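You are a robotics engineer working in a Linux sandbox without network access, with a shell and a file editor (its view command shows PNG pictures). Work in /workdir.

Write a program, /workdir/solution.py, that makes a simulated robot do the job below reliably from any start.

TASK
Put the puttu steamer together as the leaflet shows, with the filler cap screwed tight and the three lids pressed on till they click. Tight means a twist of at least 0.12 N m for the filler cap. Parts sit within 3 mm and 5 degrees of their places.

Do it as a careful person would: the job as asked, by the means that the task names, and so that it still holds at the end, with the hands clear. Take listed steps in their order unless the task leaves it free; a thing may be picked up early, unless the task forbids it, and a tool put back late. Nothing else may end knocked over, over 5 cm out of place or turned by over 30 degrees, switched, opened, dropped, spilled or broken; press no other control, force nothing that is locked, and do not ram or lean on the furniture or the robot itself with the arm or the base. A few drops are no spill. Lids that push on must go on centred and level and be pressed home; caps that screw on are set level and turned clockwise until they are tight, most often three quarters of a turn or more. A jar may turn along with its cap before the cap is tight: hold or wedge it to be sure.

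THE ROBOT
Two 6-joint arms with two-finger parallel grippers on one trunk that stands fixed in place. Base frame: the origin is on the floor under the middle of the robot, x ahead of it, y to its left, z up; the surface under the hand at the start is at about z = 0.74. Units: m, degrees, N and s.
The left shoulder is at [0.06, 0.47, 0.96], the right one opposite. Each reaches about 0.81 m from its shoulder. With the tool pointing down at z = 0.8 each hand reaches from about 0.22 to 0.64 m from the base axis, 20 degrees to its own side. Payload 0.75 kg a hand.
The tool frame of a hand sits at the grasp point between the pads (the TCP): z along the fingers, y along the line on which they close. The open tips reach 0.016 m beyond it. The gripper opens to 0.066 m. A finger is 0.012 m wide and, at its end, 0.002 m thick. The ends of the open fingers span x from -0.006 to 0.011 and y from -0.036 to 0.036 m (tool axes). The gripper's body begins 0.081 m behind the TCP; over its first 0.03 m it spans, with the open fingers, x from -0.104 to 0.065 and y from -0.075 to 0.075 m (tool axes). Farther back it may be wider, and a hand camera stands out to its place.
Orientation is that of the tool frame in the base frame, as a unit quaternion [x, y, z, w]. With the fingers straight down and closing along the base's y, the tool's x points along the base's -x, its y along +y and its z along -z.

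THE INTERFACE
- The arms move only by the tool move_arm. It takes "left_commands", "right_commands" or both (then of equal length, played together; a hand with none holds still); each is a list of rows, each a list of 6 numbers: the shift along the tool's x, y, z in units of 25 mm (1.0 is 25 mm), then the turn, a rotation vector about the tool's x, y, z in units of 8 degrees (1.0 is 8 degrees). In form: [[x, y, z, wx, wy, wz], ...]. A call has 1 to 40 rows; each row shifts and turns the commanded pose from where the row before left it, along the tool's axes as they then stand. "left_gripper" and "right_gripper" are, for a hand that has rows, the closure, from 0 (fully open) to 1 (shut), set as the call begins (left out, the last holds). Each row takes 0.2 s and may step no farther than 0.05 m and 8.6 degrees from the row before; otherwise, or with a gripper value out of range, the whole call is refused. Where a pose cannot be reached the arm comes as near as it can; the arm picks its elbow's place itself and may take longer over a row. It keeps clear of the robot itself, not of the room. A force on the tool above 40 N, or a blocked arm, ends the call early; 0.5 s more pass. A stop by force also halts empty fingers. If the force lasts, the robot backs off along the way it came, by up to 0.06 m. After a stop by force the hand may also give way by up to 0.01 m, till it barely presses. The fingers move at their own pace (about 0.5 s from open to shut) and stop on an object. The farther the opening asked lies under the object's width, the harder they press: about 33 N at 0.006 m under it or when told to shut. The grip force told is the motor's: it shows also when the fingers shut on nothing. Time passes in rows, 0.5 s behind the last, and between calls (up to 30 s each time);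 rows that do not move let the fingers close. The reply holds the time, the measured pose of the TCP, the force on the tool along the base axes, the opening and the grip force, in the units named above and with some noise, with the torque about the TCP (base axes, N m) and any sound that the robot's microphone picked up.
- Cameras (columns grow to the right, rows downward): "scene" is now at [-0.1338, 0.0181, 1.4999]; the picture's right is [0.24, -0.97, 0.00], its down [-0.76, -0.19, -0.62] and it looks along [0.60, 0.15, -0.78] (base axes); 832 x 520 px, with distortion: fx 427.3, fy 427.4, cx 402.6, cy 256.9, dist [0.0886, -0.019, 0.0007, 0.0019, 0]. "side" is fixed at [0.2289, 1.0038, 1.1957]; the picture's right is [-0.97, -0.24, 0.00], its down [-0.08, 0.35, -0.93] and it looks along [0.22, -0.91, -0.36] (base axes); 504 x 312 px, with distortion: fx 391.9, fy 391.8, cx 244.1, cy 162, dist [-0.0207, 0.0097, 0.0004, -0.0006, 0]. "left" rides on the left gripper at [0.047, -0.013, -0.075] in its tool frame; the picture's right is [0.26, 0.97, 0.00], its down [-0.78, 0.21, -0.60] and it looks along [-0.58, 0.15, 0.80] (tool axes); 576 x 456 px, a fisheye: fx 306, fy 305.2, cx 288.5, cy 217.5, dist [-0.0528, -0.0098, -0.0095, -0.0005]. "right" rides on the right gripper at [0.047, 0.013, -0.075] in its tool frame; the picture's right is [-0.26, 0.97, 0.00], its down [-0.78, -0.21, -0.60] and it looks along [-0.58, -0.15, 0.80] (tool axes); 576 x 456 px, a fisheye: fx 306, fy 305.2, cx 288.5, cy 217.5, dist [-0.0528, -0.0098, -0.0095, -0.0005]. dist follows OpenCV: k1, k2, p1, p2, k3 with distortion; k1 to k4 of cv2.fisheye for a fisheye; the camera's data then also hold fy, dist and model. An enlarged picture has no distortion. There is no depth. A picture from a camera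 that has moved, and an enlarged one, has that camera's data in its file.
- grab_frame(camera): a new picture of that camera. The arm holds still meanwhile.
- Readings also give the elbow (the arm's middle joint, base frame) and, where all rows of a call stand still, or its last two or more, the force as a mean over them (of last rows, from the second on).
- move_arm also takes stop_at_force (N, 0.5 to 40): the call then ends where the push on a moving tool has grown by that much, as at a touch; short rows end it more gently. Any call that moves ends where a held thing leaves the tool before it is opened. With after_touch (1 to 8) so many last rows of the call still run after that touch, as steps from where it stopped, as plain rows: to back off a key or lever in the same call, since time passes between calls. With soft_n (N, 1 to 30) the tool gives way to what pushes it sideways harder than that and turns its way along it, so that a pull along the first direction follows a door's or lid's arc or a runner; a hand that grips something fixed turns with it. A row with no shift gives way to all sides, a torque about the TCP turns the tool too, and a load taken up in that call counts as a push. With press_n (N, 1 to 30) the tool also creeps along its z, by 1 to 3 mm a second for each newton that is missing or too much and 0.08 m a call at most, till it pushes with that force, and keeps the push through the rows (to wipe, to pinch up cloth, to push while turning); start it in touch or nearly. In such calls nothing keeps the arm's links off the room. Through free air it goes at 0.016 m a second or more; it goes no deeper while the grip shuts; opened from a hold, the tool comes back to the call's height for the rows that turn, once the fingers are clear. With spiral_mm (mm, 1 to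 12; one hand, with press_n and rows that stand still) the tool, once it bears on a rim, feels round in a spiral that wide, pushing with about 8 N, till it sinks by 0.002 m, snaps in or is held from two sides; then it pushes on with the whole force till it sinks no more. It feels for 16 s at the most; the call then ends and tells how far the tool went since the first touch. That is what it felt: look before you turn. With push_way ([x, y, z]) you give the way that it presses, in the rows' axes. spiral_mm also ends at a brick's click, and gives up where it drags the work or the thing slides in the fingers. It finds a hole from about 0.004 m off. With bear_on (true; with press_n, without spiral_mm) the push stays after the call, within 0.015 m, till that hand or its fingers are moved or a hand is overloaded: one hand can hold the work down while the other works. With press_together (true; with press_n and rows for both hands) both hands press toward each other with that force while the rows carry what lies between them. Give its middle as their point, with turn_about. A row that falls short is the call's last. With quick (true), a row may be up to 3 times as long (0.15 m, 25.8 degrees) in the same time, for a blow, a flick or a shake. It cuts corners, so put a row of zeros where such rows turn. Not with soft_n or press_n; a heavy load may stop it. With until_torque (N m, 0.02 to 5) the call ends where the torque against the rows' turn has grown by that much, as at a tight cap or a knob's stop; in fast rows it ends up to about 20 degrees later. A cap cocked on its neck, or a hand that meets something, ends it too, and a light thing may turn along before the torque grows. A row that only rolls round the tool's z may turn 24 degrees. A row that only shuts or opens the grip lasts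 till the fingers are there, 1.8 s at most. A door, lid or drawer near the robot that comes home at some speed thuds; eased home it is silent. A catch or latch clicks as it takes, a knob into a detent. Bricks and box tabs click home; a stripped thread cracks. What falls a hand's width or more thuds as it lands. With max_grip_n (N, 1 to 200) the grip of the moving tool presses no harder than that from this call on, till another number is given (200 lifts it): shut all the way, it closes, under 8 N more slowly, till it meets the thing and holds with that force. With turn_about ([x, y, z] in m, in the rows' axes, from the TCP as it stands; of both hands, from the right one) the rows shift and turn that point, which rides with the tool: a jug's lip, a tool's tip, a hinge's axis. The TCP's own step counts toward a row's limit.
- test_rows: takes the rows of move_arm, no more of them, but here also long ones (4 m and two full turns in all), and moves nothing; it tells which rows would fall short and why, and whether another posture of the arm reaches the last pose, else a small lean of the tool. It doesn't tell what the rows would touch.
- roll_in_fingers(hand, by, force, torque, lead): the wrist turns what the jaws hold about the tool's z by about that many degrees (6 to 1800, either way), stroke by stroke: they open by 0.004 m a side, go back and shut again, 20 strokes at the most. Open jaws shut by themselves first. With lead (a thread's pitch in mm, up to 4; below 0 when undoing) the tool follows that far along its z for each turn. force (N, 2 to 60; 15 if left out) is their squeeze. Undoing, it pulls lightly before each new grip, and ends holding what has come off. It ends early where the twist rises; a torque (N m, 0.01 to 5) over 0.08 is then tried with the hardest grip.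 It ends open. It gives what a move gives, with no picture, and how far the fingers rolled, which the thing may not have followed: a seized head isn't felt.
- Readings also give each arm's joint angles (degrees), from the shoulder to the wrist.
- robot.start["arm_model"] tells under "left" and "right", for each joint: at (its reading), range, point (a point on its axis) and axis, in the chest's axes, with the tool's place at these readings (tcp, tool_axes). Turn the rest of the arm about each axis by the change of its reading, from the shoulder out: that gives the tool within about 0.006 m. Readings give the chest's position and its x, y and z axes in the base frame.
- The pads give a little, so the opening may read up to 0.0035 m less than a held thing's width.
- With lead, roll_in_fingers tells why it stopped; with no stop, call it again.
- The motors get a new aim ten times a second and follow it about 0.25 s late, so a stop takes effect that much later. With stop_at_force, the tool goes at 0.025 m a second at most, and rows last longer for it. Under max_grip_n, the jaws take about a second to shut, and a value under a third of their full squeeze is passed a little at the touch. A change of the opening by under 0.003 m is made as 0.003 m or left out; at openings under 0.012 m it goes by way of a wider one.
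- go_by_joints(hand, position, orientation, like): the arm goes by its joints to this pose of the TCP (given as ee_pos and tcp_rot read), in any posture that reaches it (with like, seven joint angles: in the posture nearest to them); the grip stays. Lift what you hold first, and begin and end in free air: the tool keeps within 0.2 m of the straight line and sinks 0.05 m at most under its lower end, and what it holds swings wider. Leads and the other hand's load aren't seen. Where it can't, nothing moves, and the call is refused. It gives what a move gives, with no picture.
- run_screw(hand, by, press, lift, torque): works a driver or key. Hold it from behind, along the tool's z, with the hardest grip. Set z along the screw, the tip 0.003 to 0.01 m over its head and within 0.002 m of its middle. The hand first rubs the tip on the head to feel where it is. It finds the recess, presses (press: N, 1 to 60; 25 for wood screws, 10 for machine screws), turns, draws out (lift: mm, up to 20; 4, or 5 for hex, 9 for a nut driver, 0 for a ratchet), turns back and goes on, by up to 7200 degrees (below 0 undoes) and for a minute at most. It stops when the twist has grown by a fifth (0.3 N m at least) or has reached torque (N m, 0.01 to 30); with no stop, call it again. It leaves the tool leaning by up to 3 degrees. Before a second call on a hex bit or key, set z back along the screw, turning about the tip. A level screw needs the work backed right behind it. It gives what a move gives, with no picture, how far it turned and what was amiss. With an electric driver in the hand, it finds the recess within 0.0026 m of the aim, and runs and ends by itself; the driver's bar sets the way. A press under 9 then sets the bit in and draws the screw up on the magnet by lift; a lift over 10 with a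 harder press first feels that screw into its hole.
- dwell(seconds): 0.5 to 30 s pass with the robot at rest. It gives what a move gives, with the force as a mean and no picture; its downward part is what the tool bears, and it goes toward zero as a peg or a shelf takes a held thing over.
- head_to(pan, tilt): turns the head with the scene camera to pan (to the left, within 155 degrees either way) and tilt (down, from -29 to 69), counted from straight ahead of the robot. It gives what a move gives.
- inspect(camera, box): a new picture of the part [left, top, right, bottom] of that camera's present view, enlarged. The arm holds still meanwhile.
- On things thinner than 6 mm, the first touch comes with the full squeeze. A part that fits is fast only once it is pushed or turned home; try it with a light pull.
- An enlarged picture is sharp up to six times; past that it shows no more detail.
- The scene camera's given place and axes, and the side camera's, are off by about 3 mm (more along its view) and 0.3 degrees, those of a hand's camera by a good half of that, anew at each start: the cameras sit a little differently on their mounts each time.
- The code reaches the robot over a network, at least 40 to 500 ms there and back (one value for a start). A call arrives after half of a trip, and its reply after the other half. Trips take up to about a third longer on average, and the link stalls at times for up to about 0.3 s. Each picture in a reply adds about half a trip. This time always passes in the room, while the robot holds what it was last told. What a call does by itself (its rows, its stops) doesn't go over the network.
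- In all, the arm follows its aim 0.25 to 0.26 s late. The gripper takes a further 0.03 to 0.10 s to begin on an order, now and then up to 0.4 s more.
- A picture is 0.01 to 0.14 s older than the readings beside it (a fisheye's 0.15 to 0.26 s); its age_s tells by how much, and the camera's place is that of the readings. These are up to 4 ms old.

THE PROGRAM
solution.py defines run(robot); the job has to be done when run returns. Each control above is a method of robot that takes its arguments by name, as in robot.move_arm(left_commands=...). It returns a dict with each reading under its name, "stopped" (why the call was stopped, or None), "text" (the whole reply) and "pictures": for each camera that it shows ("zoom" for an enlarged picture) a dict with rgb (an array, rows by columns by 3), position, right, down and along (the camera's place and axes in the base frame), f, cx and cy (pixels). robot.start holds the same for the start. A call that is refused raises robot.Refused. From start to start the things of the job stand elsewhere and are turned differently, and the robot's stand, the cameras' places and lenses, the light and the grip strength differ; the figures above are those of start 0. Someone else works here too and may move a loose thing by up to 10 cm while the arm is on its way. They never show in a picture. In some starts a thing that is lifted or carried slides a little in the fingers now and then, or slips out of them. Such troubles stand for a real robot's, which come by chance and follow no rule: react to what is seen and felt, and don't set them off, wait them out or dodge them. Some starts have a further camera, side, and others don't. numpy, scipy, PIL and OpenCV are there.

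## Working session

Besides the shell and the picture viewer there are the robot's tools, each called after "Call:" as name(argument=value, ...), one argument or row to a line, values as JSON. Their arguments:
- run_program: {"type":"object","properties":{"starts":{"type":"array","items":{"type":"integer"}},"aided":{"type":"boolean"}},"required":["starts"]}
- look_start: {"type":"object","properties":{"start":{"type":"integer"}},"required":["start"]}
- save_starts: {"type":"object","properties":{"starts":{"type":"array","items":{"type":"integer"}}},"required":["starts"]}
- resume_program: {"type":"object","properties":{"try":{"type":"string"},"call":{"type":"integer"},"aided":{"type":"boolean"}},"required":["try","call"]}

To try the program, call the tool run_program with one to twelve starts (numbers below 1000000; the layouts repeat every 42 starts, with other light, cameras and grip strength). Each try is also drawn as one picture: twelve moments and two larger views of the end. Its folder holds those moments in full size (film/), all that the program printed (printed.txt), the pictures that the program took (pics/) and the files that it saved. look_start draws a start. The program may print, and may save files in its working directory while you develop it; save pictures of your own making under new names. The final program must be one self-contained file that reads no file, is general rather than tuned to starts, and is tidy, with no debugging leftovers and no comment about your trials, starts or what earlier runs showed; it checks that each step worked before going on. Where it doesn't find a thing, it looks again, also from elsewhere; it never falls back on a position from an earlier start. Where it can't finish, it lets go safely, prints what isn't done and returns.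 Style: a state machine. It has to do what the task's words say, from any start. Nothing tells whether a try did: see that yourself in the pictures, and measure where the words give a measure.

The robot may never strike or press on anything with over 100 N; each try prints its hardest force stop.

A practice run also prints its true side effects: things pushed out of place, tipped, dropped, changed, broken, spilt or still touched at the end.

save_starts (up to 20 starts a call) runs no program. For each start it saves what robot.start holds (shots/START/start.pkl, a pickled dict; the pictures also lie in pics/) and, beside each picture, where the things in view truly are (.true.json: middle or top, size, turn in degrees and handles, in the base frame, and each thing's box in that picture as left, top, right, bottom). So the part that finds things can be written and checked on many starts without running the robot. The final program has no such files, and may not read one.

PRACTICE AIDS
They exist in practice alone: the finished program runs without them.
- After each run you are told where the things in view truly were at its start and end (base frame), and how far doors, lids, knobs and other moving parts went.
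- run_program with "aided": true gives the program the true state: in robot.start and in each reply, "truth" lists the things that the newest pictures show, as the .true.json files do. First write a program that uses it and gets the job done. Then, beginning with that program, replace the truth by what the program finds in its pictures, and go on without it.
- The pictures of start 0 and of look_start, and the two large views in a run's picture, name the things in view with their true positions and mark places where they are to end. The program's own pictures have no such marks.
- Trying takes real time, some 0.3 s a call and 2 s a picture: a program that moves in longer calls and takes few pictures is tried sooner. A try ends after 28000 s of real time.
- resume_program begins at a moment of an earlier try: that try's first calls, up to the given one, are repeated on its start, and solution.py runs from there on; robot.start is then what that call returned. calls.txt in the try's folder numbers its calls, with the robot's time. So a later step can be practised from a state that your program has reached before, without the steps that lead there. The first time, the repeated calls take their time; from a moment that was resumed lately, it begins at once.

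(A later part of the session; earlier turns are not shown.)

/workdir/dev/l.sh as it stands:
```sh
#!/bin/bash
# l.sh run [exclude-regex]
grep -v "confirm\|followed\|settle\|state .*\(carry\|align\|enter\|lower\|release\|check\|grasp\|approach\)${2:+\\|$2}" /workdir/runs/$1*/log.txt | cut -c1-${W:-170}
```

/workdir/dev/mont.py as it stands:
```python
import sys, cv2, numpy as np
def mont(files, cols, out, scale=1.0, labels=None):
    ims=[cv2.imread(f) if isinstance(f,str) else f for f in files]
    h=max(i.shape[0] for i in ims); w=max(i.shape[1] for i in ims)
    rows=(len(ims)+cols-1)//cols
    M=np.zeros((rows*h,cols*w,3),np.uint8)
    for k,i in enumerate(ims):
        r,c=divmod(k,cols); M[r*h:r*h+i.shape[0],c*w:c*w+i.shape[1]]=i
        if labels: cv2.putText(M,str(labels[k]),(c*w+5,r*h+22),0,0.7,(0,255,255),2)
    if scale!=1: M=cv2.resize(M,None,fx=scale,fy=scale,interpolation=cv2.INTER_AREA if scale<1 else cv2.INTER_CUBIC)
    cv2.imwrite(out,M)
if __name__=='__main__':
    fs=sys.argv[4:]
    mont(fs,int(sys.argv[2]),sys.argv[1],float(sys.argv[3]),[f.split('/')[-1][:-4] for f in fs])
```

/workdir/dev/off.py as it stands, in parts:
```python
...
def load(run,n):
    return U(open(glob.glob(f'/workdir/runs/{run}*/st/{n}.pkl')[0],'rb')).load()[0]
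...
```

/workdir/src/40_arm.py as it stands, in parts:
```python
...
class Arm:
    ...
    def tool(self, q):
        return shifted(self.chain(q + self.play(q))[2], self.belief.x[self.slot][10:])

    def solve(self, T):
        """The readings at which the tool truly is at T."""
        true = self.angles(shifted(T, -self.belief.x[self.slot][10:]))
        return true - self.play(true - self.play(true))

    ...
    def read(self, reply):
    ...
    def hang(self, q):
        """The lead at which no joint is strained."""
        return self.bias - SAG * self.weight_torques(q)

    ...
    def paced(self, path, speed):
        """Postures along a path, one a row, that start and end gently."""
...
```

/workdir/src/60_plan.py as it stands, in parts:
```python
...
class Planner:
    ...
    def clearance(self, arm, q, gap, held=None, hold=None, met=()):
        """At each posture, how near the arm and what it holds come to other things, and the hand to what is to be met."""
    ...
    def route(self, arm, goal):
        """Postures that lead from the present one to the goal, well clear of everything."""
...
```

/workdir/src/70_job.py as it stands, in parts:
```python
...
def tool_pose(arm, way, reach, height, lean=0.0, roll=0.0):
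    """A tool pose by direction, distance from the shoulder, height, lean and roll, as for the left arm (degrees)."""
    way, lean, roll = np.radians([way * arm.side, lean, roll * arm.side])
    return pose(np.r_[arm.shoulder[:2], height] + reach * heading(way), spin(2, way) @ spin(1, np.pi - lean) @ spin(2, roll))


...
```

Call:
run_program(
  starts=[43,44,47],
)

```text
start 43: the program ran to its end; ended at 407 s after 224 calls; force stops 0; side effects: none; picture: runs/024_start43/film.png
truly, at the start (base frame, m): puttu pot middle [0.492, 0.178, 0.794], turned 90.0 degrees; nozzle plate middle [0.498, 0.393, 0.774], turned 87.0 degrees; sealing ring middle [0.324, 0.481, 0.755], turned 113.0 degrees; puttu tube middle [0.611, 0.023, 0.827], turned 82.0 degrees; coir sleeve middle [0.457, 0.018, 0.777], turned 90.0 degrees; stemmed sieve middle [0.523, 0.554, 0.814], turned 96.0 degrees; sealing ring middle [0.344, 0.378, 0.755], turned 90.0 degrees; puttu tube middle [0.599, -0.062, 0.827], turned 90.0 degrees; coir sleeve middle [0.469, -0.056, 0.777], turned 87.0 degrees; stemmed sieve middle [0.454, 0.526, 0.814], turned 118.0 degrees; sealing ring middle [0.315, 0.29, 0.755], turned 8.0 degrees; puttu tube middle [0.578, -0.227, 0.827], turned -154.0 degrees; coir sleeve middle [0.415, -0.209, 0.777], turned -39.0 degrees; stemmed sieve middle [0.384, 0.564, 0.814], turned -169.0 degrees; filler cap middle [0.303, 0.165, 0.759], turned -95.0 degrees; tube lid middle [0.352, 0.018, 0.765], turned 90.0 degrees
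truly, at the end (base frame, m): puttu pot middle [0.49, 0.179, 0.794], turned 89.0 degrees; nozzle plate middle [0.489, 0.179, 0.852], turned 53.0 degrees; sealing ring middle [0.537, 0.199, 0.843], turned 64.0 degrees; puttu tube middle [0.611, 0.023, 0.827], turned 82.0 degrees; coir sleeve middle [0.457, 0.018, 0.777], turned 90.0 degrees; stemmed sieve middle [0.523, 0.554, 0.814], turned 96.0 degrees; sealing ring middle [0.483, 0.128, 0.843], turned 80.0 degrees; puttu tube middle [0.599, -0.062, 0.827], turned 90.0 degrees; coir sleeve middle [0.469, -0.056, 0.777], turned 87.0 degrees; stemmed sieve middle [0.454, 0.526, 0.814], turned 118.0 degrees; sealing ring middle [0.447, 0.209, 0.854], turned 26.0 degrees; puttu tube middle [0.578, -0.227, 0.827], turned -154.0 degrees; coir sleeve middle [0.415, -0.209, 0.777], turned -39.0 degrees; stemmed sieve middle [0.384, 0.564, 0.814], turned -169.0 degrees; filler cap middle [0.489, 0.179, 0.873], turned -2.0 degrees; tube lid middle [0.352, 0.018, 0.765], turned 90.0 degrees
check: the ring doesn't sit in its place
grasp: the fingers closed to 0 mm on the ring
check: the ring doesn't sit in its place
check: the ring doesn't sit in its place
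Not done: ring 3, tube 1, tube 2, tube 3, sleeve 1, sleeve 2, sleeve 3, sieve 1, sieve 2, sieve 3, lid 1, lid 2, lid 3
todo [('ring', 2)] 13 wall 780

start 44: the program ran to its end; ended at 497 s after 273 calls; force stops 0; side effects: none; picture: runs/024_start44/film.png
truly, at the start (base frame, m): puttu pot middle [0.492, 0.178, 0.794], turned 90.0 degrees; nozzle plate middle [0.517, 0.396, 0.774], turned -75.0 degrees; sealing ring middle [0.313, 0.452, 0.755], turned 91.0 degrees; puttu tube middle [0.567, 0.018, 0.827], turned 90.0 degrees; coir sleeve middle [0.484, -0.011, 0.777], turned -148.0 degrees; stemmed sieve middle [0.576, 0.586, 0.814], turned -129.0 degrees; sealing ring middle [0.344, 0.378, 0.755], turned 90.0 degrees; puttu tube middle [0.65, -0.084, 0.815], turned -102.0 degrees; coir sleeve middle [0.331, 0.109, 0.777], turned -61.0 degrees; stemmed sieve middle [0.319, 0.523, 0.814], turned 155.0 degrees; sealing ring middle [0.344, 0.288, 0.755], turned 90.0 degrees; puttu tube middle [0.537, -0.216, 0.827], turned 76.0 degrees; coir sleeve middle [0.452, -0.105, 0.777], turned -170.0 degrees; stemmed sieve middle [0.5, 0.574, 0.814], turned 175.0 degrees; filler cap middle [0.305, 0.188, 0.759], turned -98.0 degrees; tube lid middle [0.374, 0.002, 0.765], turned 19.0 degrees
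truly, at the end (base frame, m): puttu pot middle [0.493, 0.182, 0.794], turned 86.0 degrees; nozzle plate middle [0.495, 0.182, 0.852], turned -80.0 degrees; sealing ring middle [0.546, 0.191, 0.843], turned 29.0 degrees; puttu tube middle [0.658, 0.318, 0.767], turned 11.0 degrees; coir sleeve middle [0.484, -0.011, 0.777], turned -148.0 degrees; stemmed sieve middle [0.576, 0.586, 0.814], turned -129.0 degrees; sealing ring middle [0.476, 0.134, 0.843], turned 68.0 degrees; puttu tube middle [0.478, 0.133, 0.922], turned -163.0 degrees; coir sleeve middle [0.331, 0.109, 0.777], turned -61.0 degrees; stemmed sieve middle [0.319, 0.523, 0.814], turned 155.0 degrees; sealing ring middle [0.462, 0.223, 0.843], turned 106.0 degrees; puttu tube middle [0.546, 0.192, 0.922], turned 146.0 degrees; coir sleeve middle [0.452, -0.105, 0.777], turned -170.0 degrees; stemmed sieve middle [0.5, 0.574, 0.814], turned 175.0 degrees; filler cap middle [0.495, 0.182, 0.873], turned 2.0 degrees; tube lid middle [0.374, 0.002, 0.765], turned 19.0 degrees
choose: no tube is to be seen
choose: no tube is to be seen
choose: no tube is to be seen
choose: no tube is to be seen
Not done: tube 3, sleeve 1, sleeve 2, sleeve 3, sieve 1, sieve 2, sieve 3, lid 1, lid 2, lid 3
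todo [('tube', 2)] 10 wall 917

start 47: the program ran to its end; ended at 629 s after 363 calls; force stops 0; side effects: none; picture: runs/024_start47/film.png
truly, at the start (base frame, m): puttu pot middle [0.487, 0.11, 0.794], turned 92.0 degrees; nozzle plate middle [0.505, 0.328, 0.774], turned -73.0 degrees; sealing ring middle [0.383, 0.506, 0.755], turned -11.0 degrees; puttu tube middle [0.621, -0.053, 0.827], turned 5.0 degrees; coir sleeve middle [0.491, -0.057, 0.777], turned -43.0 degrees; stemmed sieve middle [0.55, 0.487, 0.814], turned 92.0 degrees; sealing ring middle [0.332, 0.305, 0.755], turned 92.0 degrees; puttu tube middle [0.562, -0.152, 0.827], turned 47.0 degrees; coir sleeve middle [0.449, -0.154, 0.777], turned -20.0 degrees; stemmed sieve middle [0.334, 0.393, 0.814], turned 179.0 degrees; sealing ring middle [0.299, 0.229, 0.755], turned 174.0 degrees; puttu tube middle [0.548, -0.263, 0.827], turned 48.0 degrees; coir sleeve middle [0.463, -0.241, 0.777], turned 92.0 degrees; stemmed sieve middle [0.309, 0.498, 0.814], turned 171.0 degrees; filler cap middle [0.362, 0.112, 0.759], turned 65.0 degrees; tube lid middle [0.318, -0.007, 0.765], turned -135.0 degrees
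truly, at the end (base frame, m): puttu pot middle [0.492, 0.118, 0.794], turned 95.0 degrees; nozzle plate middle [0.49, 0.118, 0.852], turned -76.0 degrees; sealing ring middle [0.477, 0.068, 0.843], turned 15.0 degrees; puttu tube middle [0.382, -0.04, 0.779], turned -125.0 degrees; coir sleeve middle [0.493, -0.059, 0.777], turned -43.0 degrees; stemmed sieve middle [0.55, 0.487, 0.814], turned 92.0 degrees; sealing ring middle [0.54, 0.131, 0.843], turned 2.0 degrees; puttu tube middle [0.657, 0.246, 0.767], turned 12.0 degrees; coir sleeve middle [0.449, -0.153, 0.777], turned -20.0 degrees; stemmed sieve middle [0.334, 0.393, 0.814], turned 179.0 degrees; sealing ring middle [0.454, 0.155, 0.843], turned 176.0 degrees; puttu tube middle [0.542, 0.132, 0.922], turned 102.0 degrees; coir sleeve middle [0.463, -0.241, 0.777], turned 92.0 degrees; stemmed sieve middle [0.309, 0.498, 0.814], turned 171.0 degrees; filler cap middle [0.49, 0.118, 0.873], turned -21.0 degrees; tube lid middle [0.299, -0.023, 0.765], turned -133.0 degrees
check: the ring doesn't sit in its place
check: the ring is not seen in its place
check: the ring doesn't sit in its place
approach: the tube is not where it was
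choose: no tube is to be seen
choose: no tube is to be seen
choose: no tube is to be seen
choose: no tube is to be seen
Not done: tube 2, tube 3, sleeve 1, sleeve 2, sleeve 3, sieve 1, sieve 2, sieve 3, lid 1, lid 2, lid 3
todo [('tube', 1)] 11 wall 1171
```

```bash
cd /workdir; W=190 dev/l.sh 024_start44 | awk '$1>=150' | grep -v "pose\|hook" | head -80
```

```text
 152  279.1 grasp ring 0.0046 [ 0.12  0.02  0.85  0.08  0.19 -0.12]
 153  281.6 way 1.6627 [ -34.41   35.41   79.99   -3.44   62.33 -155.96] 0.0204
 156  285.8 look True 0 0.90/736 ring 0.87/167 plate 0.92/163 | 0.93/1151 ring 0.94/140 plate 0.89/488 u 2.1 low:
 156  285.8 seen [-0.72  2.54 40.1 ] [-0.64  0.93 40.74] 0.5689 [ 1.3   0.46 -0.67  0.59  0.22 -0.  ]
 164  300.9 look True 0 0.87/769 ring 0.75/155 plate 0.92/230 | 0.92/1158 ring 0.94/183 plate 0.89/433 u 4.4 low:
 164  300.9 CHECK ring [ 0.82  0.42 -0.35] 0.0051
 164  300.9 state choose [('tube', 0)] left cpu 41 wall 523
 164  300.9 plans [(1.3, 'left', array([0.57, 0.02, 0.75]), -38)]
 166  311.9 look True 0 0.92/765 tube 1.00/46 u 2.3 low:
 168  317.1 grasp tube 0.049 [-0.68  0.93 -0.67  0.12  0.19  0.17]
 169  319.5 way 0.6762 [-31.83  27.97  80.01  10.29  33.48 160.78] 0.0
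 172  323.4 look True 0 0.83/761 tube 1.00/37 plate 0.73/283 | 0.92/1249 tube 0.88/143 plate 0.88/447 u 3.1 low:
 172  323.4 seen [ 2.46 -0.75 30.81] [ 2.41 -0.   31.05] 0.3043 [ 0.29 -0.79 -0.37  0.2   0.05  0.16]
 174  329.7 enter 13.4 [-2.26  0.81  5.68] [ 2.6 -2.8 -1.7]
 175  331.7 lower -2.0 [ 2.88 -2.36  1.3 ] [ 5.3 -3.6  1.7]
 179  334.9 look True 0 0.82/924 tube 1.00/48 plate 0.79/378 | 0.94/1244 tube 0.95/182 plate 0.89/403 u 1.9 low:
 179  334.9 CHECK tube [-0.88 -0.21  0.45] 0.2305
 179  334.9 state choose [('tube', 1)] left cpu 45 wall 587
 179  334.9 plans [(3.9, 'right', array([ 0.65, -0.08,  0.74]), -46)]
 182  345.9 look True 0 0.94/262 tube 0.98/55 u 3.4 low:
 184  351.2 grasp tube 0.0488 [ 1.25  1.83  7.13  0.27 -0.41 -0.02]
 185  353.6 way 0.7104 [ 67.02  62.26  41.79 -32.56 110.95 -44.82] 0.0
 188  358.9 look True 0 0.93/547 tube 0.98/45 | 0.90/499 tube 0.94/176 u 3.4 low:sleeve 0.49/40
 188  358.9 seen [ 0.76  0.92 21.44] [-0.01 -0.4  22.  ] 0.3956 [ 0.17  0.66 -0.65 -0.1  -0.12 -0.1 ]
 190  364.2 lower -2.0 [2.63 2.04 0.98] [3.1 6.1 2.5]
 192  368.2 state choose [('tube', 1)] right cpu 48 wall 649
 192  368.2 plans [(0.9, 'left', array([ 0.33, -0.09,  0.75]), -30)]
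 195  377.3 look True 0 0.97/504 tube 1.00/46 u 2.4 low:
 198  384.0 grasp tube 0.049 [ 1.32 -0.57  1.98 -0.1  -0.3  -0.07]
 199  386.5 way 0.691 [-42.45  27.83  76.75  12.26  45.99 151.31] 0.0
 202  390.8 look True 0 0.71/769 tube 1.00/36 plate 0.74/124 | 0.94/1115 tube 0.95/176 plate 0.95/338 u 1.8 low:tube 0.10/152
 202  390.8 look True 1 0.72/772 tube 1.00/36 plate 0.75/124 | 0.95/1103 tube 0.95/176 plate 0.94/339 u 1.7 low:tube 0.11/152
 202  390.8 look True 3 0.71/772 tube 1.00/36 plate 0.76/124 | 0.95/1100 tube 0.95/176 plate 0.95/338 u 1.5 low:tube 0.10/152
 202  390.8 seen [-0.29  1.41 28.67] [-1.19  1.92 29.4 ] 0.6089 [-0.64  0.04 -1.02  0.07 -0.1   0.04]
 204  399.3 enter 13.4 [-1.58  1.8   3.93] [ 2.6 -1.6 -1.8]
 205  401.3 lower -2.0 [ 1.52 -1.13  0.91] [-1.6  0.6  1.7]
 209  404.5 look True 0 0.73/864 tube 1.00/47 plate 0.76/131 | 0.91/1124 tube 0.96/236 plate 0.93/283 u 2.9 low:tube 0.08/139
 209  404.5 look True 1 0.73/865 tube 1.00/47 plate 0.76/130 | 0.92/1112 tube 0.96/236 plate 0.93/283 u 2.9 low:tube 0.07/139
 209  404.5 look True 3 0.73/866 tube 1.00/47 plate 0.76/130 | 0.92/1111 tube 0.96/236 plate 0.94/283 u 2.8 low:tube 0.07/139
 209  404.5 CHECK tube [ 0.83 -0.43  0.52] 0.1006
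 209  404.5 state choose [('tube', 2)] left cpu 57 wall 721
 209  404.5 state review [('tube', 2)] left cpu 57 wall 721
 217  412.6 look False 0 0.69/687 tube 0.26/224 u 1.3 low:tube 0.26/224
 217  412.6 look False 1 0.71/689 tube 0.31/225 u 1.2 low:tube 0.31/225
 217  412.6 look False 3 0.72/689 tube 0.34/229 u 1.1 low:tube 0.34/229
 217  412.6 lost tube [0.54 0.19 0.85] 0.2685 321
 217  412.6 state choose [('tube', 0)] left cpu 61 wall 745
 217  412.6 plans [(3.1, 'right', array([ 0.54, -0.21,  0.75]), -30)]
 219  421.6 look True 0 0.96/603 tube 1.00/46 u 2.3 low:
 221  426.7 grasp tube 0.049 [-0.37  0.43 -1.16  0.18  0.26 -0.37]
 222  429.3 way 0.2916 [ 53.36  29.    95.59  17.68  28.23 149.11] 0.0
 225  433.3 look True 0 0.94/491 tube 0.97/36 | 0.93/823 tube 0.97/247 u 5.9 low:
 225  433.3 seen [ 1.76 -0.98 19.39] [ 1.98 -2.36 18.51] 0.3175 [ 0.46  1.09 -0.66 -0.3   0.13 -0.17]
 227  438.5 lower -2.0 [2.37 0.93 0.45] [ 0.1 -0.7  0.7]
 229  441.7 state choose [('tube', 0)] right cpu 63 wall 795
 229  441.7 plans [(1.0, 'left', array([ 0.33, -0.06,  0.75]), -30)]
 232  451.0 look True 0 0.95/565 tube 1.00/46 u 2.5 low:
 235  457.8 grasp tube 0.0493 [ 0.18  0.42  0.18 -0.35 -0.08 -0.03]
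 236  460.1 way 0.6352 [ -26.68   31.27   72.    -11.81   44.89 -161.23] 0.0
 239  467.6 look True 0 0.84/618 tube 1.00/37 plate 0.76/179 | 0.95/1164 tube 0.97/102 plate 0.94/277 u 3.3 low:
 239  467.6 seen [-0.09  1.32 29.38] [-0.72  0.98 29.85] 0.7733 [-0.39  0.7  -0.96 -0.3  -0.28 -0.18]
 241  473.2 enter 13.4 [0.07 0.89 6.02] [ 3.  -0.3 -1.3]
 242  475.3 lower -2.0 [ 1.5  -2.02  1.24] [-1.   1.3  1.4]
 246  478.7 look True 0 0.85/856 tube 1.00/48 plate 0.76/263 | 0.95/1209 tube 0.97/116 plate 0.90/250 u 1.6 low:ring 0.58/61
 246  478.7 CHECK tube [0.06 0.26 0.09] 0.0755
 246  478.7 state choose [('tube', 2)] left cpu 67 wall 865
 246  478.7 TROUBLE no tube is to be seen
 246  478.7 state recover [('tube', 2)] left cpu 67 wall 865
 248  483.1 state review [('tube', 2)] left cpu 67 wall 869
 255  486.7 state choose [('tube', 2)] left cpu 69 wall 882
 255  486.7 TROUBLE no tube is to be seen
 255  486.7 state recover [('tube', 2)] left cpu 69 wall 882
 255  486.7 state review [('tube', 2)] left cpu 69 wall 882
 261  486.7 state choose [('tube', 2)] left cpu 72 wall 894
 261  486.7 TROUBLE no tube is to be seen
 261  486.7 state recover [('tube', 2)] left cpu 72 wall 894
 261  486.7 state review [('tube', 2)] left cpu 72 wall 894
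 267  486.7 state choose [('tube', 2)] left cpu 74 wall 906
 267  486.7 TROUBLE no tube is to be seen
 267  486.7 state recover [('tube', 2)] left cpu 74 wall 906
```

View /workdir/runs/024_start44/film.png

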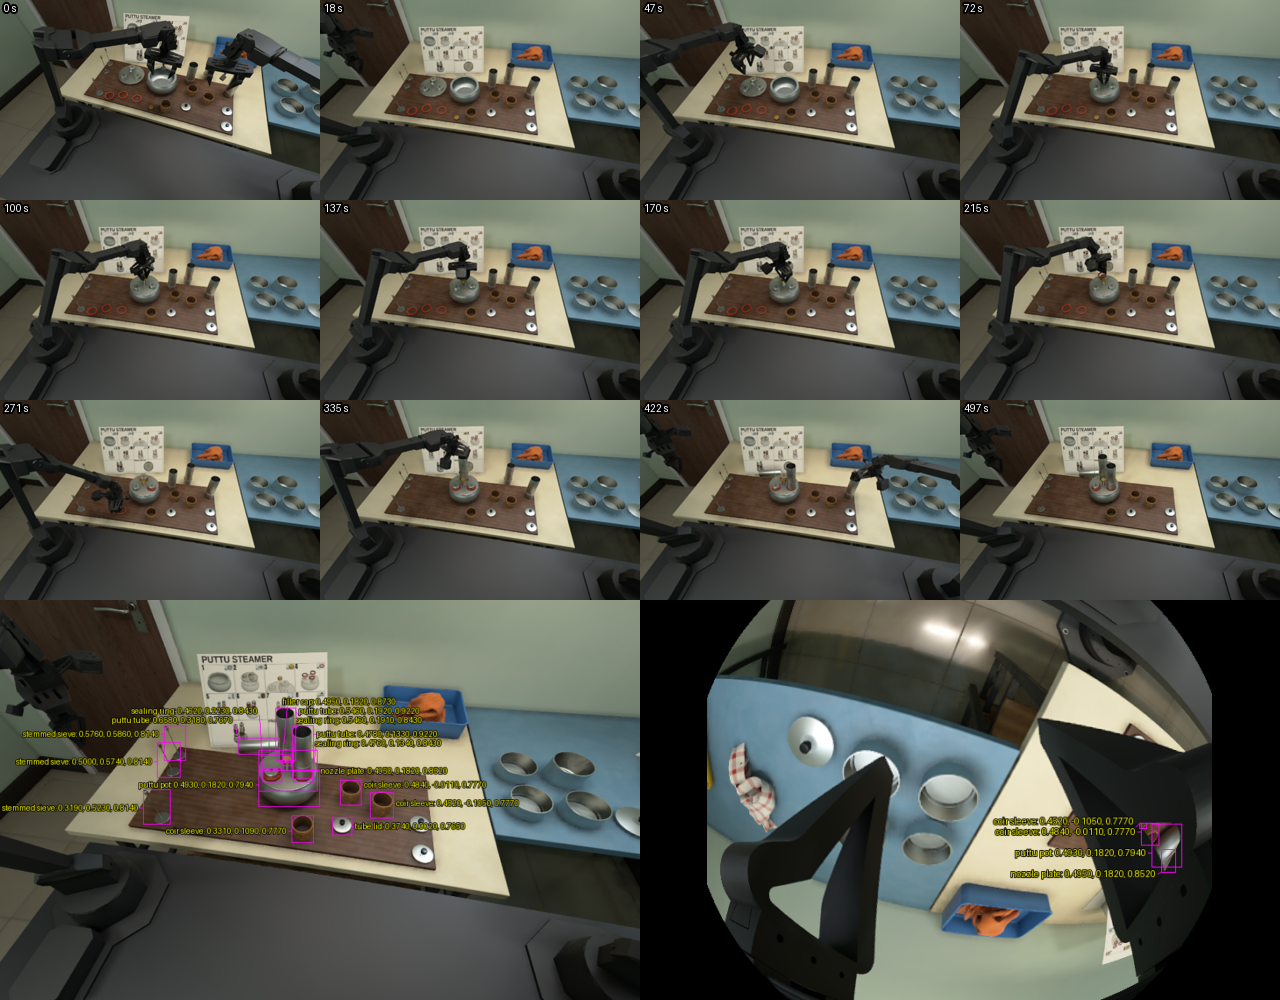

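```bash
cd /workdir; grep -v "confirm\|settle" runs/024_start44/log.txt | awk '$1>=176 && $1<=202' | cut -c1-200 | grep "followed\|HEARD\|STOP\|state"; grep -n "HEARD\|STOPPED" runs/024_start4*/log.txt | cut -c1-150; ls runs/024_start44/ov | sed -n '/0179/,/0209/p' | tr '\n' ' '; python3 dev/mont.py tmp/m.png 2 0.8 runs/024_start44/ov/0179_0a.jpg runs/024_start44/ov/0188_1a.jpg runs/024_start44/ov/0195_0a.jpg runs/024_start44/ov/0202_0a.jpg
```

```text
 177  334.9 followed 0.07 True [-31.72  26.73  76.13   8.88  38.16 162.19] [ 0.05  0.13  0.13 -0.02 -0.32  0.06] [ 0.   -1.55 -3.65 -1.49  5.07  1.89] [ 0.   -0.23 -0.65 -0.22  0.85  0.29] [ 0.04 -1.6
 177  334.9 state check [('tube', 0)] left cpu 43 wall 582
 179  334.9 state choose [('tube', 1)] left cpu 45 wall 587
 179  334.9 state approach [('tube', 1)] right cpu 46 wall 587
 180  341.5 followed 0.28 True [26.36 -6.76 95.61 -3.3  88.6  62.85] [ 0.05  0.13  0.45 -0.03 -0.35 -0.23] [ 58.13 -33.36  19.62 -12.21  50.13 -99.28] [ 2.94 -1.69  0.99 -0.62  2.54 -5.03] [ 0.17 -0.8
 181  345.9 followed 0.28 True [  36.92   62.91   36.34  -20.63   37.99 -151.95] [-0.39  0.69 -0.65  0.34  0.54 -0.65] [ 61.06  68.96 -58.06 -19.91 -54.08 -92.25] [ 1.69  1.91 -1.6  -0.55 -1.49 -2.55]
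 182  345.9 state grasp [('tube', 1)] right cpu 47 wall 604
 183  349.6 followed 0.04 True [  36.79   65.     39.92  -23.5    32.79 -148.7 ] [-0.07  0.13  0.22 -0.01 -0.23 -0.12] [-0.52  2.78  2.93 -2.54 -4.66  2.6 ] [ 0.    0.26  0.19 -0.27 -0.42  0.33] [-0.2
 185  353.6 followed 0.05 True [  36.88   62.93   36.99  -21.2    37.02 -151.49] [ 0.03 -0.63  0.68 -0.11 -0.33  0.22] [ 0.   -1.93 -2.14  2.2   3.78 -2.66] [ 0.   -0.21 -0.31  0.26  0.48 -0.31] [-0.1
 185  353.6 state carry [('tube', 1)] right cpu 47 wall 615
 186  358.9 followed 0.18 True [ 67.02  60.93  40.23 -33.16 113.4  -46.47] [ 0.16 -0.32  0.77 -0.03 -0.28  0.51] [ 30.17  -2.63   3.91 -12.07  76.05 105.23] [ 0.84  0.87  0.09 -0.39  1.27  3.32] [ 0.1
 186  358.9 state align [('tube', 1)] right cpu 47 wall 627
 189  362.1 followed 0.03 True [ 67.02  61.5   41.5  -32.65 111.06 -45.02] [ 0.04 -0.46  0.58 -0.22  0.06  0.39] [ 0.16  0.26  2.04  0.47 -2.62  1.97] [ 0.03  0.05  0.33  0.07 -0.43  0.32] [ 0.07 -0.7
 189  362.1 state lower [('tube', 1)] right cpu 48 wall 637
 190  364.2 followed 0.03 False [ 67.02  62.47  41.82 -32.53 110.5  -44.64] [-0.1   0.13  0.34  0.57  0.08  0.41] [ 0.04  0.5   0.9  -0.09 -0.5   0.76] [ 0.01  0.13  0.22 -0.02 -0.12  0.19] [-0.23 -0.
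 190  364.2 state release [('tube', 1)] right cpu 48 wall 642
 192  368.2 followed 0.07 True [ 67.11  60.52  39.08 -33.99 113.98 -47.53] [ 0.01 -0.23  0.48  0.08 -0.18  0.33] [ 0.   -1.81 -2.39 -0.89  3.53 -2.45] [ 0.   -0.27 -0.46 -0.17  0.61 -0.43] [-0.12 -2.4
 192  368.2 state choose [('tube', 1)] right cpu 48 wall 649
 192  368.2 state approach [('tube', 1)] left cpu 48 wall 649
 193  372.2 followed 0.28 True [-24.9   -5.52  94.05  -0.65  91.91 -60.23] [ 0.12  0.41 -0.08 -0.03 -0.15  0.02] [-91.99 -66.27  55.45  33.41 -22.25 -12.37] [-5.54 -3.99  3.34  2.01 -1.34 -0.74] [-0.1
 194  377.3 followed 0.28 True [-66.63  47.98  55.39   8.64  46.09 158.43] [ 0.34  0.14  0.06 -0.28  0.06  0.43] [-92.94  54.87 -39.77  11.9  -42.86  95.35] [-1.91  1.53 -0.7   0.26 -1.4   1.91] [ 0.2
 195  377.3 state grasp [('tube', 1)] left cpu 48 wall 663
 196  380.8 followed 0.04 True [-66.36  49.77  59.4    9.67  40.35 157.04] [-0.09 -0.03 -0.26 -0.22 -0.02  0.27] [ 0.61  1.92  4.08  0.75 -5.68 -0.96] [ 0.    0.25  0.27  0.12 -0.5  -0.17] [-0.   -0.2
 199  386.5 followed 0.05 True [-66.31  47.84  56.7    8.92  44.66 158.45] [-0.01 -0.35  0.21  0.33 -0.16 -0.15] [ 0.   -1.93 -2.5  -0.98  4.32  1.38] [ 0.   -0.21 -0.34 -0.11  0.54  0.16] [ 0.07 -2.3
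 199  386.5 state carry [('tube', 1)] left cpu 48 wall 678
 200  390.8 followed 0.18 True [-42.45  26.56  72.49  11.11  51.32 153.14] [-0.15 -0.26 -0.01  0.2  -0.11 -0.21] [ 23.85 -21.62  16.     2.52   6.51  -5.46] [ 0.    0.19  1.64  0.28 -1.78 -0.52] [-0.0
 200  390.8 state align [('tube', 1)] left cpu 49 wall 683
runs/024_start43/log.txt:112:  95  182.7 STOPPED stopped in row 27 (left hand): the torque grew by the amount asked; the commanded pose is now the mea
runs/024_start43/log.txt:128: 113  205.3 STOPPED stopped in row 2 (left hand): the torque grew by the amount asked; the commanded pose is now the meas
runs/024_start44/log.txt:115:  98  177.9 STOPPED stopped in row 25 (left hand): the torque grew by the amount asked; the commanded pose is now the mea
runs/024_start47/log.txt:120: 106  189.4 STOPPED stopped in row 20 (left hand): the torque grew by the amount asked; the commanded pose is now the mea
0179_0a.jpg 0179_1a.jpg 0182_0a.jpg 0188_0a.jpg 0188_1a.jpg 0195_0a.jpg 0202_0a.jpg 0202_0b.jpg 0202_0d.jpg 0202_1a.jpg 0202_1b.jpg 0202_1d.jpg 0209_0a.jpg 
```

View /workdir/tmp/m.png

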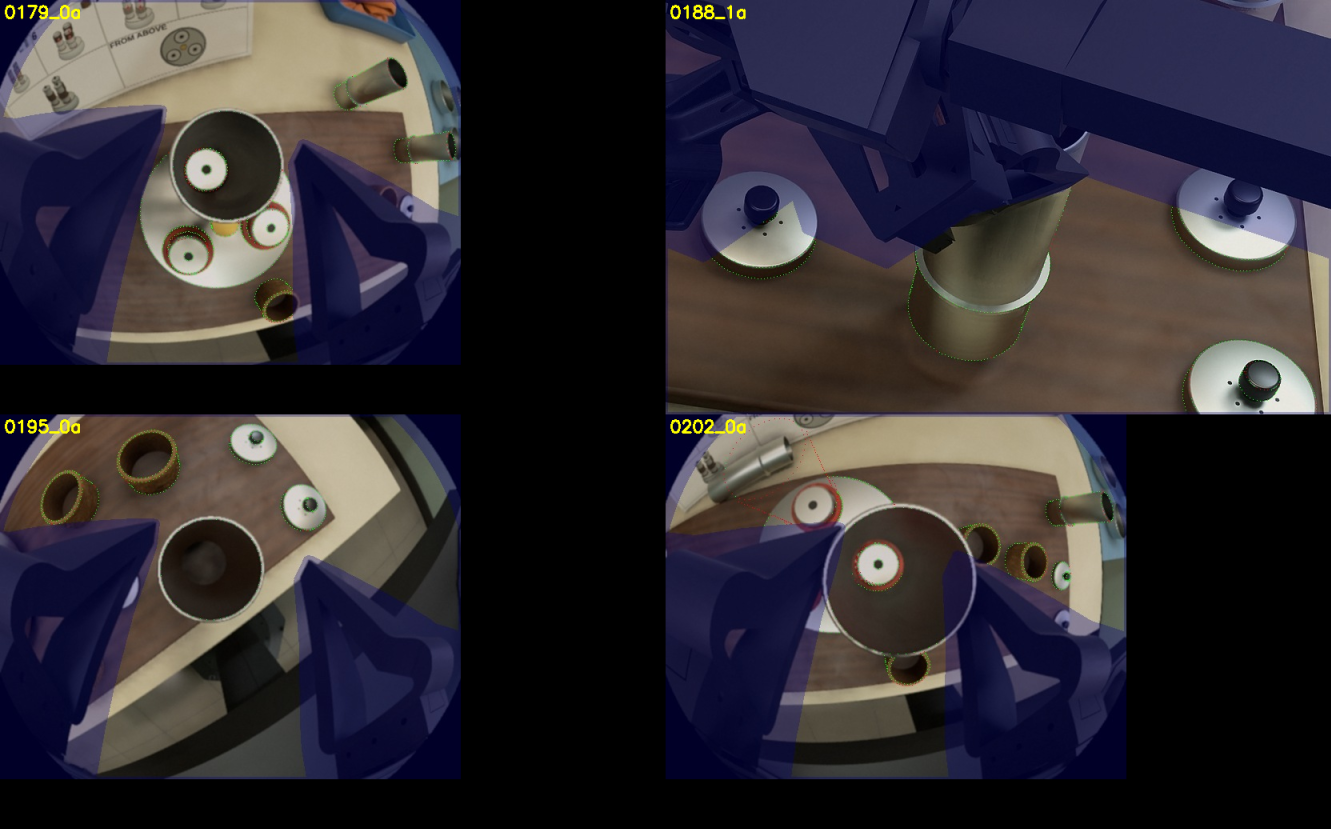

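```bash
cd /workdir && cat > tmp/t.py <<'E'
exec(open('/workdir/dev/off.py').read())
def note(*a): pass
def show(run,n):
    job=load(run,n); arm=job.scene.left
    goal=arm.solve(tool_pose(arm,25,.27,1.07,0,60)); way=job.planner.route(arm,goal)
    print(run,n,'nodes',len(way))
    path=arm.q[None]
    for leg in way: path=np.vstack([path,arm.paced(np.vstack([path[-1],leg]),.28)])
    c=job.planner.clearance(arm,path,arm.gap)[0]
    for q,x in list(zip(path,c))[:8]: print(np.degrees(q).round(1),(arm.tool(q)[:3,3]*1000).round(),round(x*1000,1))
    print('hang',np.degrees(arm.hang(arm.q)),'aim-q',np.degrees(arm.aim-arm.q))
show('024_start44',179)
E
python3 tmp/t.py; W=170 dev/l.sh 024_start47 | awk '$1>=195' | grep -v "pose\|hook\|seen\|way " | head -60
```

```text
024_start44 179 nodes 1
[-31.8  26.6  76.    8.9  38.5 162.1] [ 545.  195. 1009.] 4.2
[-29.5  25.3  76.8   8.4  40.5 158.2] [ 547.  220. 1012.] 13.5
[-24.8  22.6  78.3   7.4  44.5 150.2] [ 547.  268. 1018.] 19.3
[-19.4  19.5  80.2   6.3  49.1 141. ] [ 540.  322. 1024.] 30.0
[-13.8  16.3  82.1   5.1  54.  131.4] [ 526.  374. 1030.] 30.0
[ -7.9  12.9  84.    3.9  59.  121.4] [ 505.  424. 1036.] 30.0
[ -1.7   9.4  86.1   2.6  64.4 110.8] [ 477.  470. 1043.] 30.0
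[ 4.6  5.7 88.3  1.3 69.9 99.9] [ 442.  510. 1049.] 30.0
hang [-0.01 -0.88 -0.65 -0.05 -0.09  0.03] aim-q [ 0.04 -0.79 -0.55 -0.07 -0.33  0.07]
 195  357.7 look True 0 0.92/826 ring 0.80/156 plate 0.94/213 | 0.93/964 ring 0.98/136 plate 0.90/426 u 3.6 low:
 195  357.7 CHECK ring [-0.31 -0.06 10.7 ] 22.9488
 195  357.7 TROUBLE the ring doesn't sit in its place
 195  357.7 state choose [('ring', 1)] left cpu 55 wall 672
 195  357.7 plans [(3.9, 'left', array([0.47, 0.07, 0.85]), -20)]
 197  362.1 look True 0 0.91/878 ring 0.78/144 u 1.6 low:
 200  368.2 grasp ring 0.0052 [-0.86  0.32  0.3  -0.16  0.01  0.16]
 204  372.6 look True 0 0.91/842 ring 0.93/136 plate 0.96/257 | 0.88/552 ring 0.60/31 plate 0.81/235 u 5.0 low:ring 0.53/79
 212  386.8 look True 0 0.91/810 ring 0.63/83 plate 0.95/201 | 0.91/557 ring 0.90/79 plate 0.89/186 u 7.9 low:
 212  386.8 look True 1 0.96/848 ring 1.00/119 plate 0.95/202 | 0.93/572 ring 1.00/121 plate 0.89/162 u 3.6 low:
 212  386.8 CHECK ring [ 1.18  0.16 -0.49] 0.5286
 212  386.8 state choose [('ring', 2)] left cpu 59 wall 728
 212  386.8 plans [(1.4, 'left', array([0.3 , 0.23, 0.75]), 0)]
 214  393.4 look True 0 0.87/275 ring 0.92/182 u 0.9 low:
 219  402.7 grasp ring 0.0049 [-0.9   0.09  0.06 -0.05  0.29  0.39]
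 223  408.6 look True 0 0.90/478 ring 0.85/161 plate 0.98/117 | 0.92/1598 ring 0.97/242 plate 0.90/638 u 2.5 low:
 231  423.2 look True 0 0.92/649 ring 0.94/151 plate 0.92/286 | 0.92/1534 ring 0.93/202 plate 0.91/656 u 4.4 low:
 231  423.2 CHECK ring [-0.02  0.19 -0.46] 0.4074
 231  423.2 state choose [('tube', 0)] left cpu 62 wall 803
 231  423.2 plans [(3.7, 'right', array([ 0.62, -0.05,  0.75]), -38)]
 234  433.1 look True 0 0.94/462 tube 1.00/46 u 3.4 low:
 238  441.1 grasp tube 0.049 [-1.74 -1.84 -5.12  0.11  0.04 -0.04]
 242  448.4 look True 0 0.93/608 tube 1.00/39 | 0.92/674 tube 0.95/160 u 2.3 low:
 244  453.6 lower -2.0 [-0.43  2.36  0.79] [ 1.4  0.9 -0.7]
 246  456.6 state choose [('tube', 0)] right cpu 65 wall 855
 246  456.6 plans [(0.8, 'left', array([0.36, 0.06, 0.75]), -30)]
 249  465.4 look False 0 0.76/918 tube 0.13/47 u 2.2 low:tube 0.13/47,sleeve 0.43/63,lid 0.45/40
 249  465.4 look False 1 0.76/909 tube 0.15/47 u 1.7 low:tube 0.15/47,sleeve 0.43/63,lid 0.43/31
 249  465.4 look False 3 0.78/887 tube 0.23/56 u 2.0 low:tube 0.23/56,sleeve 0.43/63
 249  465.4 TROUBLE the tube is not where it was
 249  465.4 state recover [('tube', 0)] left cpu 66 wall 869
 251  469.8 state review [('tube', 0)] left cpu 66 wall 873
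 259  473.9 look False 0 0.60/1422 tube 0.11/315 u 1.6 low:tube 0.11/315,lid 0.32/147
 259  473.9 look False 1 0.60/1422 tube 0.13/316 u 1.5 low:tube 0.13/316,lid 0.31/147
 259  473.9 look False 3 0.62/1430 tube 0.20/318 u 2.2 low:tube 0.20/318,lid 0.32/147
 259  473.9 lost tube [0.36 0.06 0.75] 0.2198 432
 260  473.9 look False 0 0.62/518 lid 0.22/231 u 2.0 low:lid 0.22/231
 260  473.9 look True 1 0.90/520 lid 0.86/233 u 3.0 low:
 260  473.9 state choose [('tube', 0)] left cpu 71 wall 893
 260  473.9 plans [(3.2, 'right', array([ 0.56, -0.15,  0.75]), -30)]
 262  483.2 look True 0 0.89/964 tube 1.00/46 u 2.5 low:sleeve 0.50/78
 264  488.0 grasp tube 0.0493 [ 0.31  0.22  1.19 -0.15 -0.21  0.23]
 268  495.3 look True 0 0.88/467 tube 1.00/35 | 0.82/801 tube 0.93/199 u 4.0 low:lid 0.30/139
 270  500.4 lower -2.0 [-0.35  1.07  0.97] [-2.3 -4.3  0.2]
 272  503.5 state choose [('tube', 0)] right cpu 73 wall 933
 272  503.5 state review [('tube', 0)] right cpu 73 wall 933
 280  508.0 look False 0 0.68/697 lid 0.27/236 u 1.1 low:lid 0.27/236
 280  508.0 look True 1 0.90/697 lid 0.87/236 u 2.4 low:
 280  508.0 state choose [('tube', 0)] right cpu 76 wall 951
 280  508.0 plans [(1.1, 'left', array([0.36, 0.06, 0.75]), -30)]
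 282  515.8 look True 0 0.85/1032 tube 1.00/46 u 2.7 low:sleeve 0.48/82
 285  522.6 grasp tube 0.049 [ 2.02  1.29 -1.36  0.04 -0.15 -0.12]
 289  529.5 look True 0 0.85/459 tube 0.94/35 plate 0.81/203 | 0.87/1195 tube 0.91/136 plate 0.89/449 u 2.4 low:
 292  536.4 enter 13.4 [-0.74  2.22  7.49] [ 1.9  0.2 -0.4]
 293  538.4 lower -2.0 [ 1.9  -1.95  0.62] [ 0.5 -2.5  2. ]
 297  541.4 look True 0 0.82/733 tube 1.00/47 plate 0.77/344 | 0.86/1232 tube 0.95/170 plate 0.87/409 u 3.4 low:
 297  541.4 CHECK tube [ 0.71 -0.9   0.3 ] 0.2642
 297  541.4 state choose [('tube', 1)] left cpu 78 wall 1003
 297  541.4 plans [(3.2, 'right', array([ 0.55, -0.26,  0.75]), -30)]
 300  550.2 look True 0 0.93/379 tube 1.00/47 u 1.6 low:
```

```bash
cd /workdir && for r in 43 44 47; do echo == $r; grep "hook \[\|CHECK\|grasp ring\|TROUBLE\|way \|plans" runs/024_start$r/log.txt | grep -v "state" | awk '/grasp ring/{f=1} /CHECK tube|tube/{f=0} f' | grep -v plans | sed 's/  */ /g' | cut -c1-125; done
```

```text
== 43
 132 232.3 grasp ring 0.005 [-0.38 0.94 -1.3 0.2 0.29 0.42]
 133 234.7 way 1.659 [-31.41 60.11 36.09 -0.32 83.62 135.85] 0.0204
 138 246.3 hook [ 1.36 4.58 -0.08] [ 0.56 0.32 -2.15 0.2 0.12 -0.18] [ 2.8 -1. -1.9]
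 139 248.3 hook [-0.06 0.73 -0.07] [-0.41 1.56 -2.13 0.18 0.42 -0.22] [ 0.8 -0.6 -0.8]
 140 251.4 hook [ 0.44 -1.46 -3.18] [ 0.73 0.67 1.37 -0.13 0.07 0.27] [ 6.2 -4.1 1.5]
 144 254.8 CHECK ring [ 0.63 -0.48 -0.87] 0.5314
 148 266.0 grasp ring 0.0053 [-0.59 0.28 -0.78 -0.02 0.4 0.12]
 149 268.4 way 1.4064 [-36.31 57.29 41.34 -0.85 81.25 21.73] 0.0204
 154 281.5 hook [-5.18 -0.11 1.11] [-0.74 0.34 -0.97 0.08 0.39 0.1 ] [-1.8 1.2 -0.8]
 155 283.6 hook [-0.72 -0.5 -0.42] [-1.11 -1.33 -2.48 0.06 0.27 -0.08] [ 2. -2.4 -1.7]
 156 286.6 hook [ 0.8 0.11 -2.3 ] [-0.71 -0.55 2.14 0.07 0.17 0.08] [-0.4 -0.2 0.5]
 160 290.0 CHECK ring [ 0.92 0.37 -0.64] 0.4366
 165 302.6 grasp ring 0.0048 [-0.14 0.26 -0.55 0.01 0.24 0.24]
 166 305.0 way 1.3891 [-30.6 39.46 73.34 -0.72 67.04 7.22] 0.0204
 171 316.4 hook [-4.63 -1.51 0.37] [-0.89 0.37 -1.62 0.09 0.11 0.01] [-3.4 1.8 -2.2]
 172 318.5 hook [ 2.45 -2.16 5.9 ] [ 2.31 -1.51 3.89 -0.55 -0.56 0.1 ] [ 5.3 -4.4 2.1]
 173 321.5 hook [ 1.52 0.06 -5.54] [ 0.4 -0.82 -1.06 -0.06 -0.03 -0.23] [ 2.4 -0.8 -1.5]
 177 324.8 CHECK ring [-0.58 -0.1 11.57] 25.7354
 177 324.8 TROUBLE the ring doesn't sit in its place
 184 340.0 grasp ring 0.0 [ 1.15 0.24 1.36 0.02 -0.24 -0.24]
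 184 340.0 TROUBLE the fingers closed to 0 mm on the ring
 197 358.5 grasp ring 0.005 [-0.14 0.43 -0.16 0.17 -0.14 0.04]
 198 361.1 way 1.5424 [-29.97 44.73 64.96 -2.14 79.78 -8.98] 0.0204
 203 374.1 hook [-3.34 -1.95 -0.14] [-0.71 0.98 -2.09 0.44 0.35 0.33] [-3.2 2.8 -2.3]
 204 376.2 hook [-0.89 0.46 1.02] [-1.13 -0.91 -1. 0.05 0.23 -0.16] [-0.6 1. -2. ]
 205 379.2 hook [ 0.74 1.54 -4.72] [-0.44 -0. -0.23 0.03 0.09 -0.02] [-1.6 1.5 -1.3]
 209 382.5 CHECK ring [ 0.32 -0.31 10.7 ] 18.563
 209 382.5 TROUBLE the ring doesn't sit in its place
 215 396.8 CHECK ring [ 0.61 0.14 10.16] 19.1749
 215 396.8 TROUBLE the ring doesn't sit in its place
== 44
 116 204.1 grasp ring 0.005 [0.48 0.64 1.69 0.11 0.18 0.41]
 117 206.5 way 1.6014 [-31.43 59.29 37.19 -3.21 81.33 146.6 ] 0.0204
 123 219.4 hook [1.3 4.62 0.64] [ 0.43 0.32 -1.37 0. -0.13 -0.11] [ 1.8 -2.2 -1.4]
 124 221.4 hook [-0.19 1.07 0.13] [-0.35 1.86 -1.94 0.31 0.27 -0.08] [ 2.3 -0.4 -1.2]
 125 224.4 hook [ 0.54 -1.15 -2.77] [ 0.63 0.84 1.76 -0.09 -0.12 -0.07] [ 4.9 -1.9 0.8]
 129 227.6 CHECK ring [ 0.63 -0.62 -0.86] 0.5401
 134 240.8 grasp ring 0.0053 [ 0.61 -0.21 0.18 0. 0.01 -0.34]
 135 243.2 way 1.3844 [-36.91 55.64 44.32 -3.43 77.75 51.99] 0.0204
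 140 255.3 hook [-5.34 2.98 0.17] [-1.17 1.88 -1.94 0.26 0.38 0.27] [-3.3 3.4 -2.6]
 141 257.5 hook [-0.35 0.54 1.61] [-1.29 0.24 -0.5 0.32 0.33 -0.07] [-2.2 1.3 -0.7]
 142 260.5 hook [ 1.06 -1.05 -2.64] [-0.48 -0.98 1.81 0.01 0.11 -0.28] [ 0.2 -1. -0.4]
 146 263.7 CHECK ring [-0.18 0.62 -0.71] 0.346
 152 279.1 grasp ring 0.0046 [ 0.12 0.02 0.85 0.08 0.19 -0.12]
 153 281.6 way 1.6627 [ -34.41 35.41 79.99 -3.44 62.33 -155.96] 0.0204
 158 292.7 hook [ 3.23 2.84 -0.8 ] [-1.08 0.92 -2.72 0.29 0.42 -0.09] [-2.1 0.7 -2.1]
 159 294.7 hook [ 0.55 -0.19 1.35] [ 1.32 0.42 -0.72 0.05 -0.25 0.19] [ 2.4 -1.2 -1.5]
 160 297.7 hook [-0.01 -0.79 -5.59] [ 1.64 0.25 -1.11 -0.13 -0.14 0.03] [ 1.6 -1.2 -0.7]
 164 300.9 CHECK ring [ 0.82 0.42 -0.35] 0.0051
 169 319.5 way 0.6762 [-31.83 27.97 80.01 10.29 33.48 160.78] 0.0
== 47
 120 209.9 grasp ring 0.0049 [-0.14 0.28 1.04 0.1 0.09 0.04]
 121 212.3 way 2.2287 [-39.16 61.75 33.72 2.85 76.51 145.9 ] 0.0204
 126 224.3 hook [ 1.55 4.45 -1.04] [ 0.15 0.15 -3.06 0.18 0.25 0.03] [ 1.3 -1.3 -1.2]
 127 226.3 hook [-0.33 0.12 -0.14] [ 0.03 0.87 -2.2 0.38 0.36 0.09] [ 3.4 -1.4 0.7]
 128 229.2 hook [ 0.49 -1.31 -4.46] [ 1.07 0.64 0.06 -0.06 -0.05 0.1 ] [ 7.8 -6.7 6.8]
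 132 232.4 CHECK ring [ 0.12 0.22 -0.58] 0.6104
 139 250.1 grasp ring 0.0049 [ 0.64 -0.18 0.54 -0.01 0.52 -0.16]
 140 252.4 way 1.7456 [-38.86 61.96 33.35 -10.7 78.51 46.32] 0.0204
 146 266.1 hook [-3.87 -0.4 0.69] [ 1.01 -0.98 -1.35 0.12 0.19 0.15] [ 4.1 -3.3 -0.9]
 147 268.1 hook [-0.22 -1.38 -0.81] [-0.6 -1.53 -2.91 0.15 0.39 -0.06] [ 1.2 -1.2 -0.9]
 148 271.1 hook [ 1.92 -0.12 0.64] [ 0.09 0.35 5.21 -0.14 -0.19 0.09] [-9.2 7.2 -1.6]
 152 274.2 CHECK ring [-0.58 -0.05 10.15] 20.5832
 152 274.2 TROUBLE the ring doesn't sit in its place
 156 287.5 grasp ring 0.0049 [-0.93 0.18 0.62 -0.14 0.12 -0.05]
 157 289.9 way 2.1529 [ -43.33 51.4 53.04 -8.7 67.41 -147.56] 0.0204
 163 300.7 hook [4.79 0.18 2.29] [ 0.28 0.15 0.26 0.16 -0.06 0.15] [ 8.1 -6.9 1.6]
 164 302.7 hook [-0.43 0.1 1.57] [ 0.6 0.21 -0.43 0.12 -0.01 -0.04] [-1.2 -0.1 -0.9]
 165 305.7 hook [-1.39 -0.14 -6.05] [ 0.5 0.06 -1.53 -0.01 0.04 -0.18] [ 5.1 -5.9 -0.3]
 169 308.8 TROUBLE the ring is not seen in its place
 183 338.1 grasp ring 0.007 [ 0.46 0.45 -1.25 0.05 0.15 -0.14]
 184 340.5 way 2.4848 [ -44.63 52.08 52.11 -5.57 66.59 -166.35] 0.0204
 189 349.6 hook [ 4.07 1.52 -2.07] [-0.12 0.02 -4.05 0.22 0.15 -0.06] [-1.1 1.4 -1.4]
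 190 351.6 hook [-0.56 1.42 -2.54] [ 0.11 1.61 -4.51 0.35 0.18 0.07] [11.7 -8.5 0.6]
 191 354.6 hook [-1.3 -0.36 -3.43] [ 0.43 0.32 1.11 -0.32 -0.02 0.21] [-0.4 0.3 -1. ]
 195 357.7 CHECK ring [-0.31 -0.06 10.7 ] 22.9488
 195 357.7 TROUBLE the ring doesn't sit in its place
 200 368.2 grasp ring 0.0052 [-0.86 0.32 0.3 -0.16 0.01 0.16]
 201 370.6 way 2.112 [ -43.53 44.93 66.7 -10.07 49.49 -161.2 ] 0.0204
 206 378.7 hook [ 3.78 1.3 -1.25] [-0.14 -0.39 -3.17 0.21 0.33 -0.02] [-1.2 1.1 -1.7]
 207 380.7 hook [ 0.38 -0.37 0.12] [ 1.38 0.16 -1.9 0.05 -0.05 0.16] [ 4.9 -4.2 -0.6]
 208 383.7 hook [-1.53 -0.43 -5.88] [ 0.19 0.29 -1.37 -0.05 -0.01 -0.08] [ 2.4 -2. -0.4]
 212 386.8 CHECK ring [ 1.18 0.16 -0.49] 0.5286
 219 402.7 grasp ring 0.0049 [-0.9 0.09 0.06 -0.05 0.29 0.39]
 220 405.1 way 1.3519 [-33.97 48.81 57.13 -3.39 74.63 23.13] 0.0204
 225 414.8 hook [-5.79 -0.68 -1.42] [-1.42 0.51 -3.52 0.2 0.51 0.07] [ 1.8 -2.4 -1.3]
 226 417.1 hook [ 0.29 -1.31 3.89] [-0.2 -1.65 1.88 -0.23 -0.04 -0.19] [ 0.2 -0.1 -0.1]
 227 420.1 hook [ 0.97 0.01 -4.21] [-0.51 -0.64 0.23 -0.08 0.12 0.14] [ 2.1 -0.9 -0.8]
 231 423.2 CHECK ring [-0.02 0.19 -0.46] 0.4074
 239 443.5 way 0.406 [ 63.54 45.48 71.95 -19.62 26.43 -154.15] 0.0
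```

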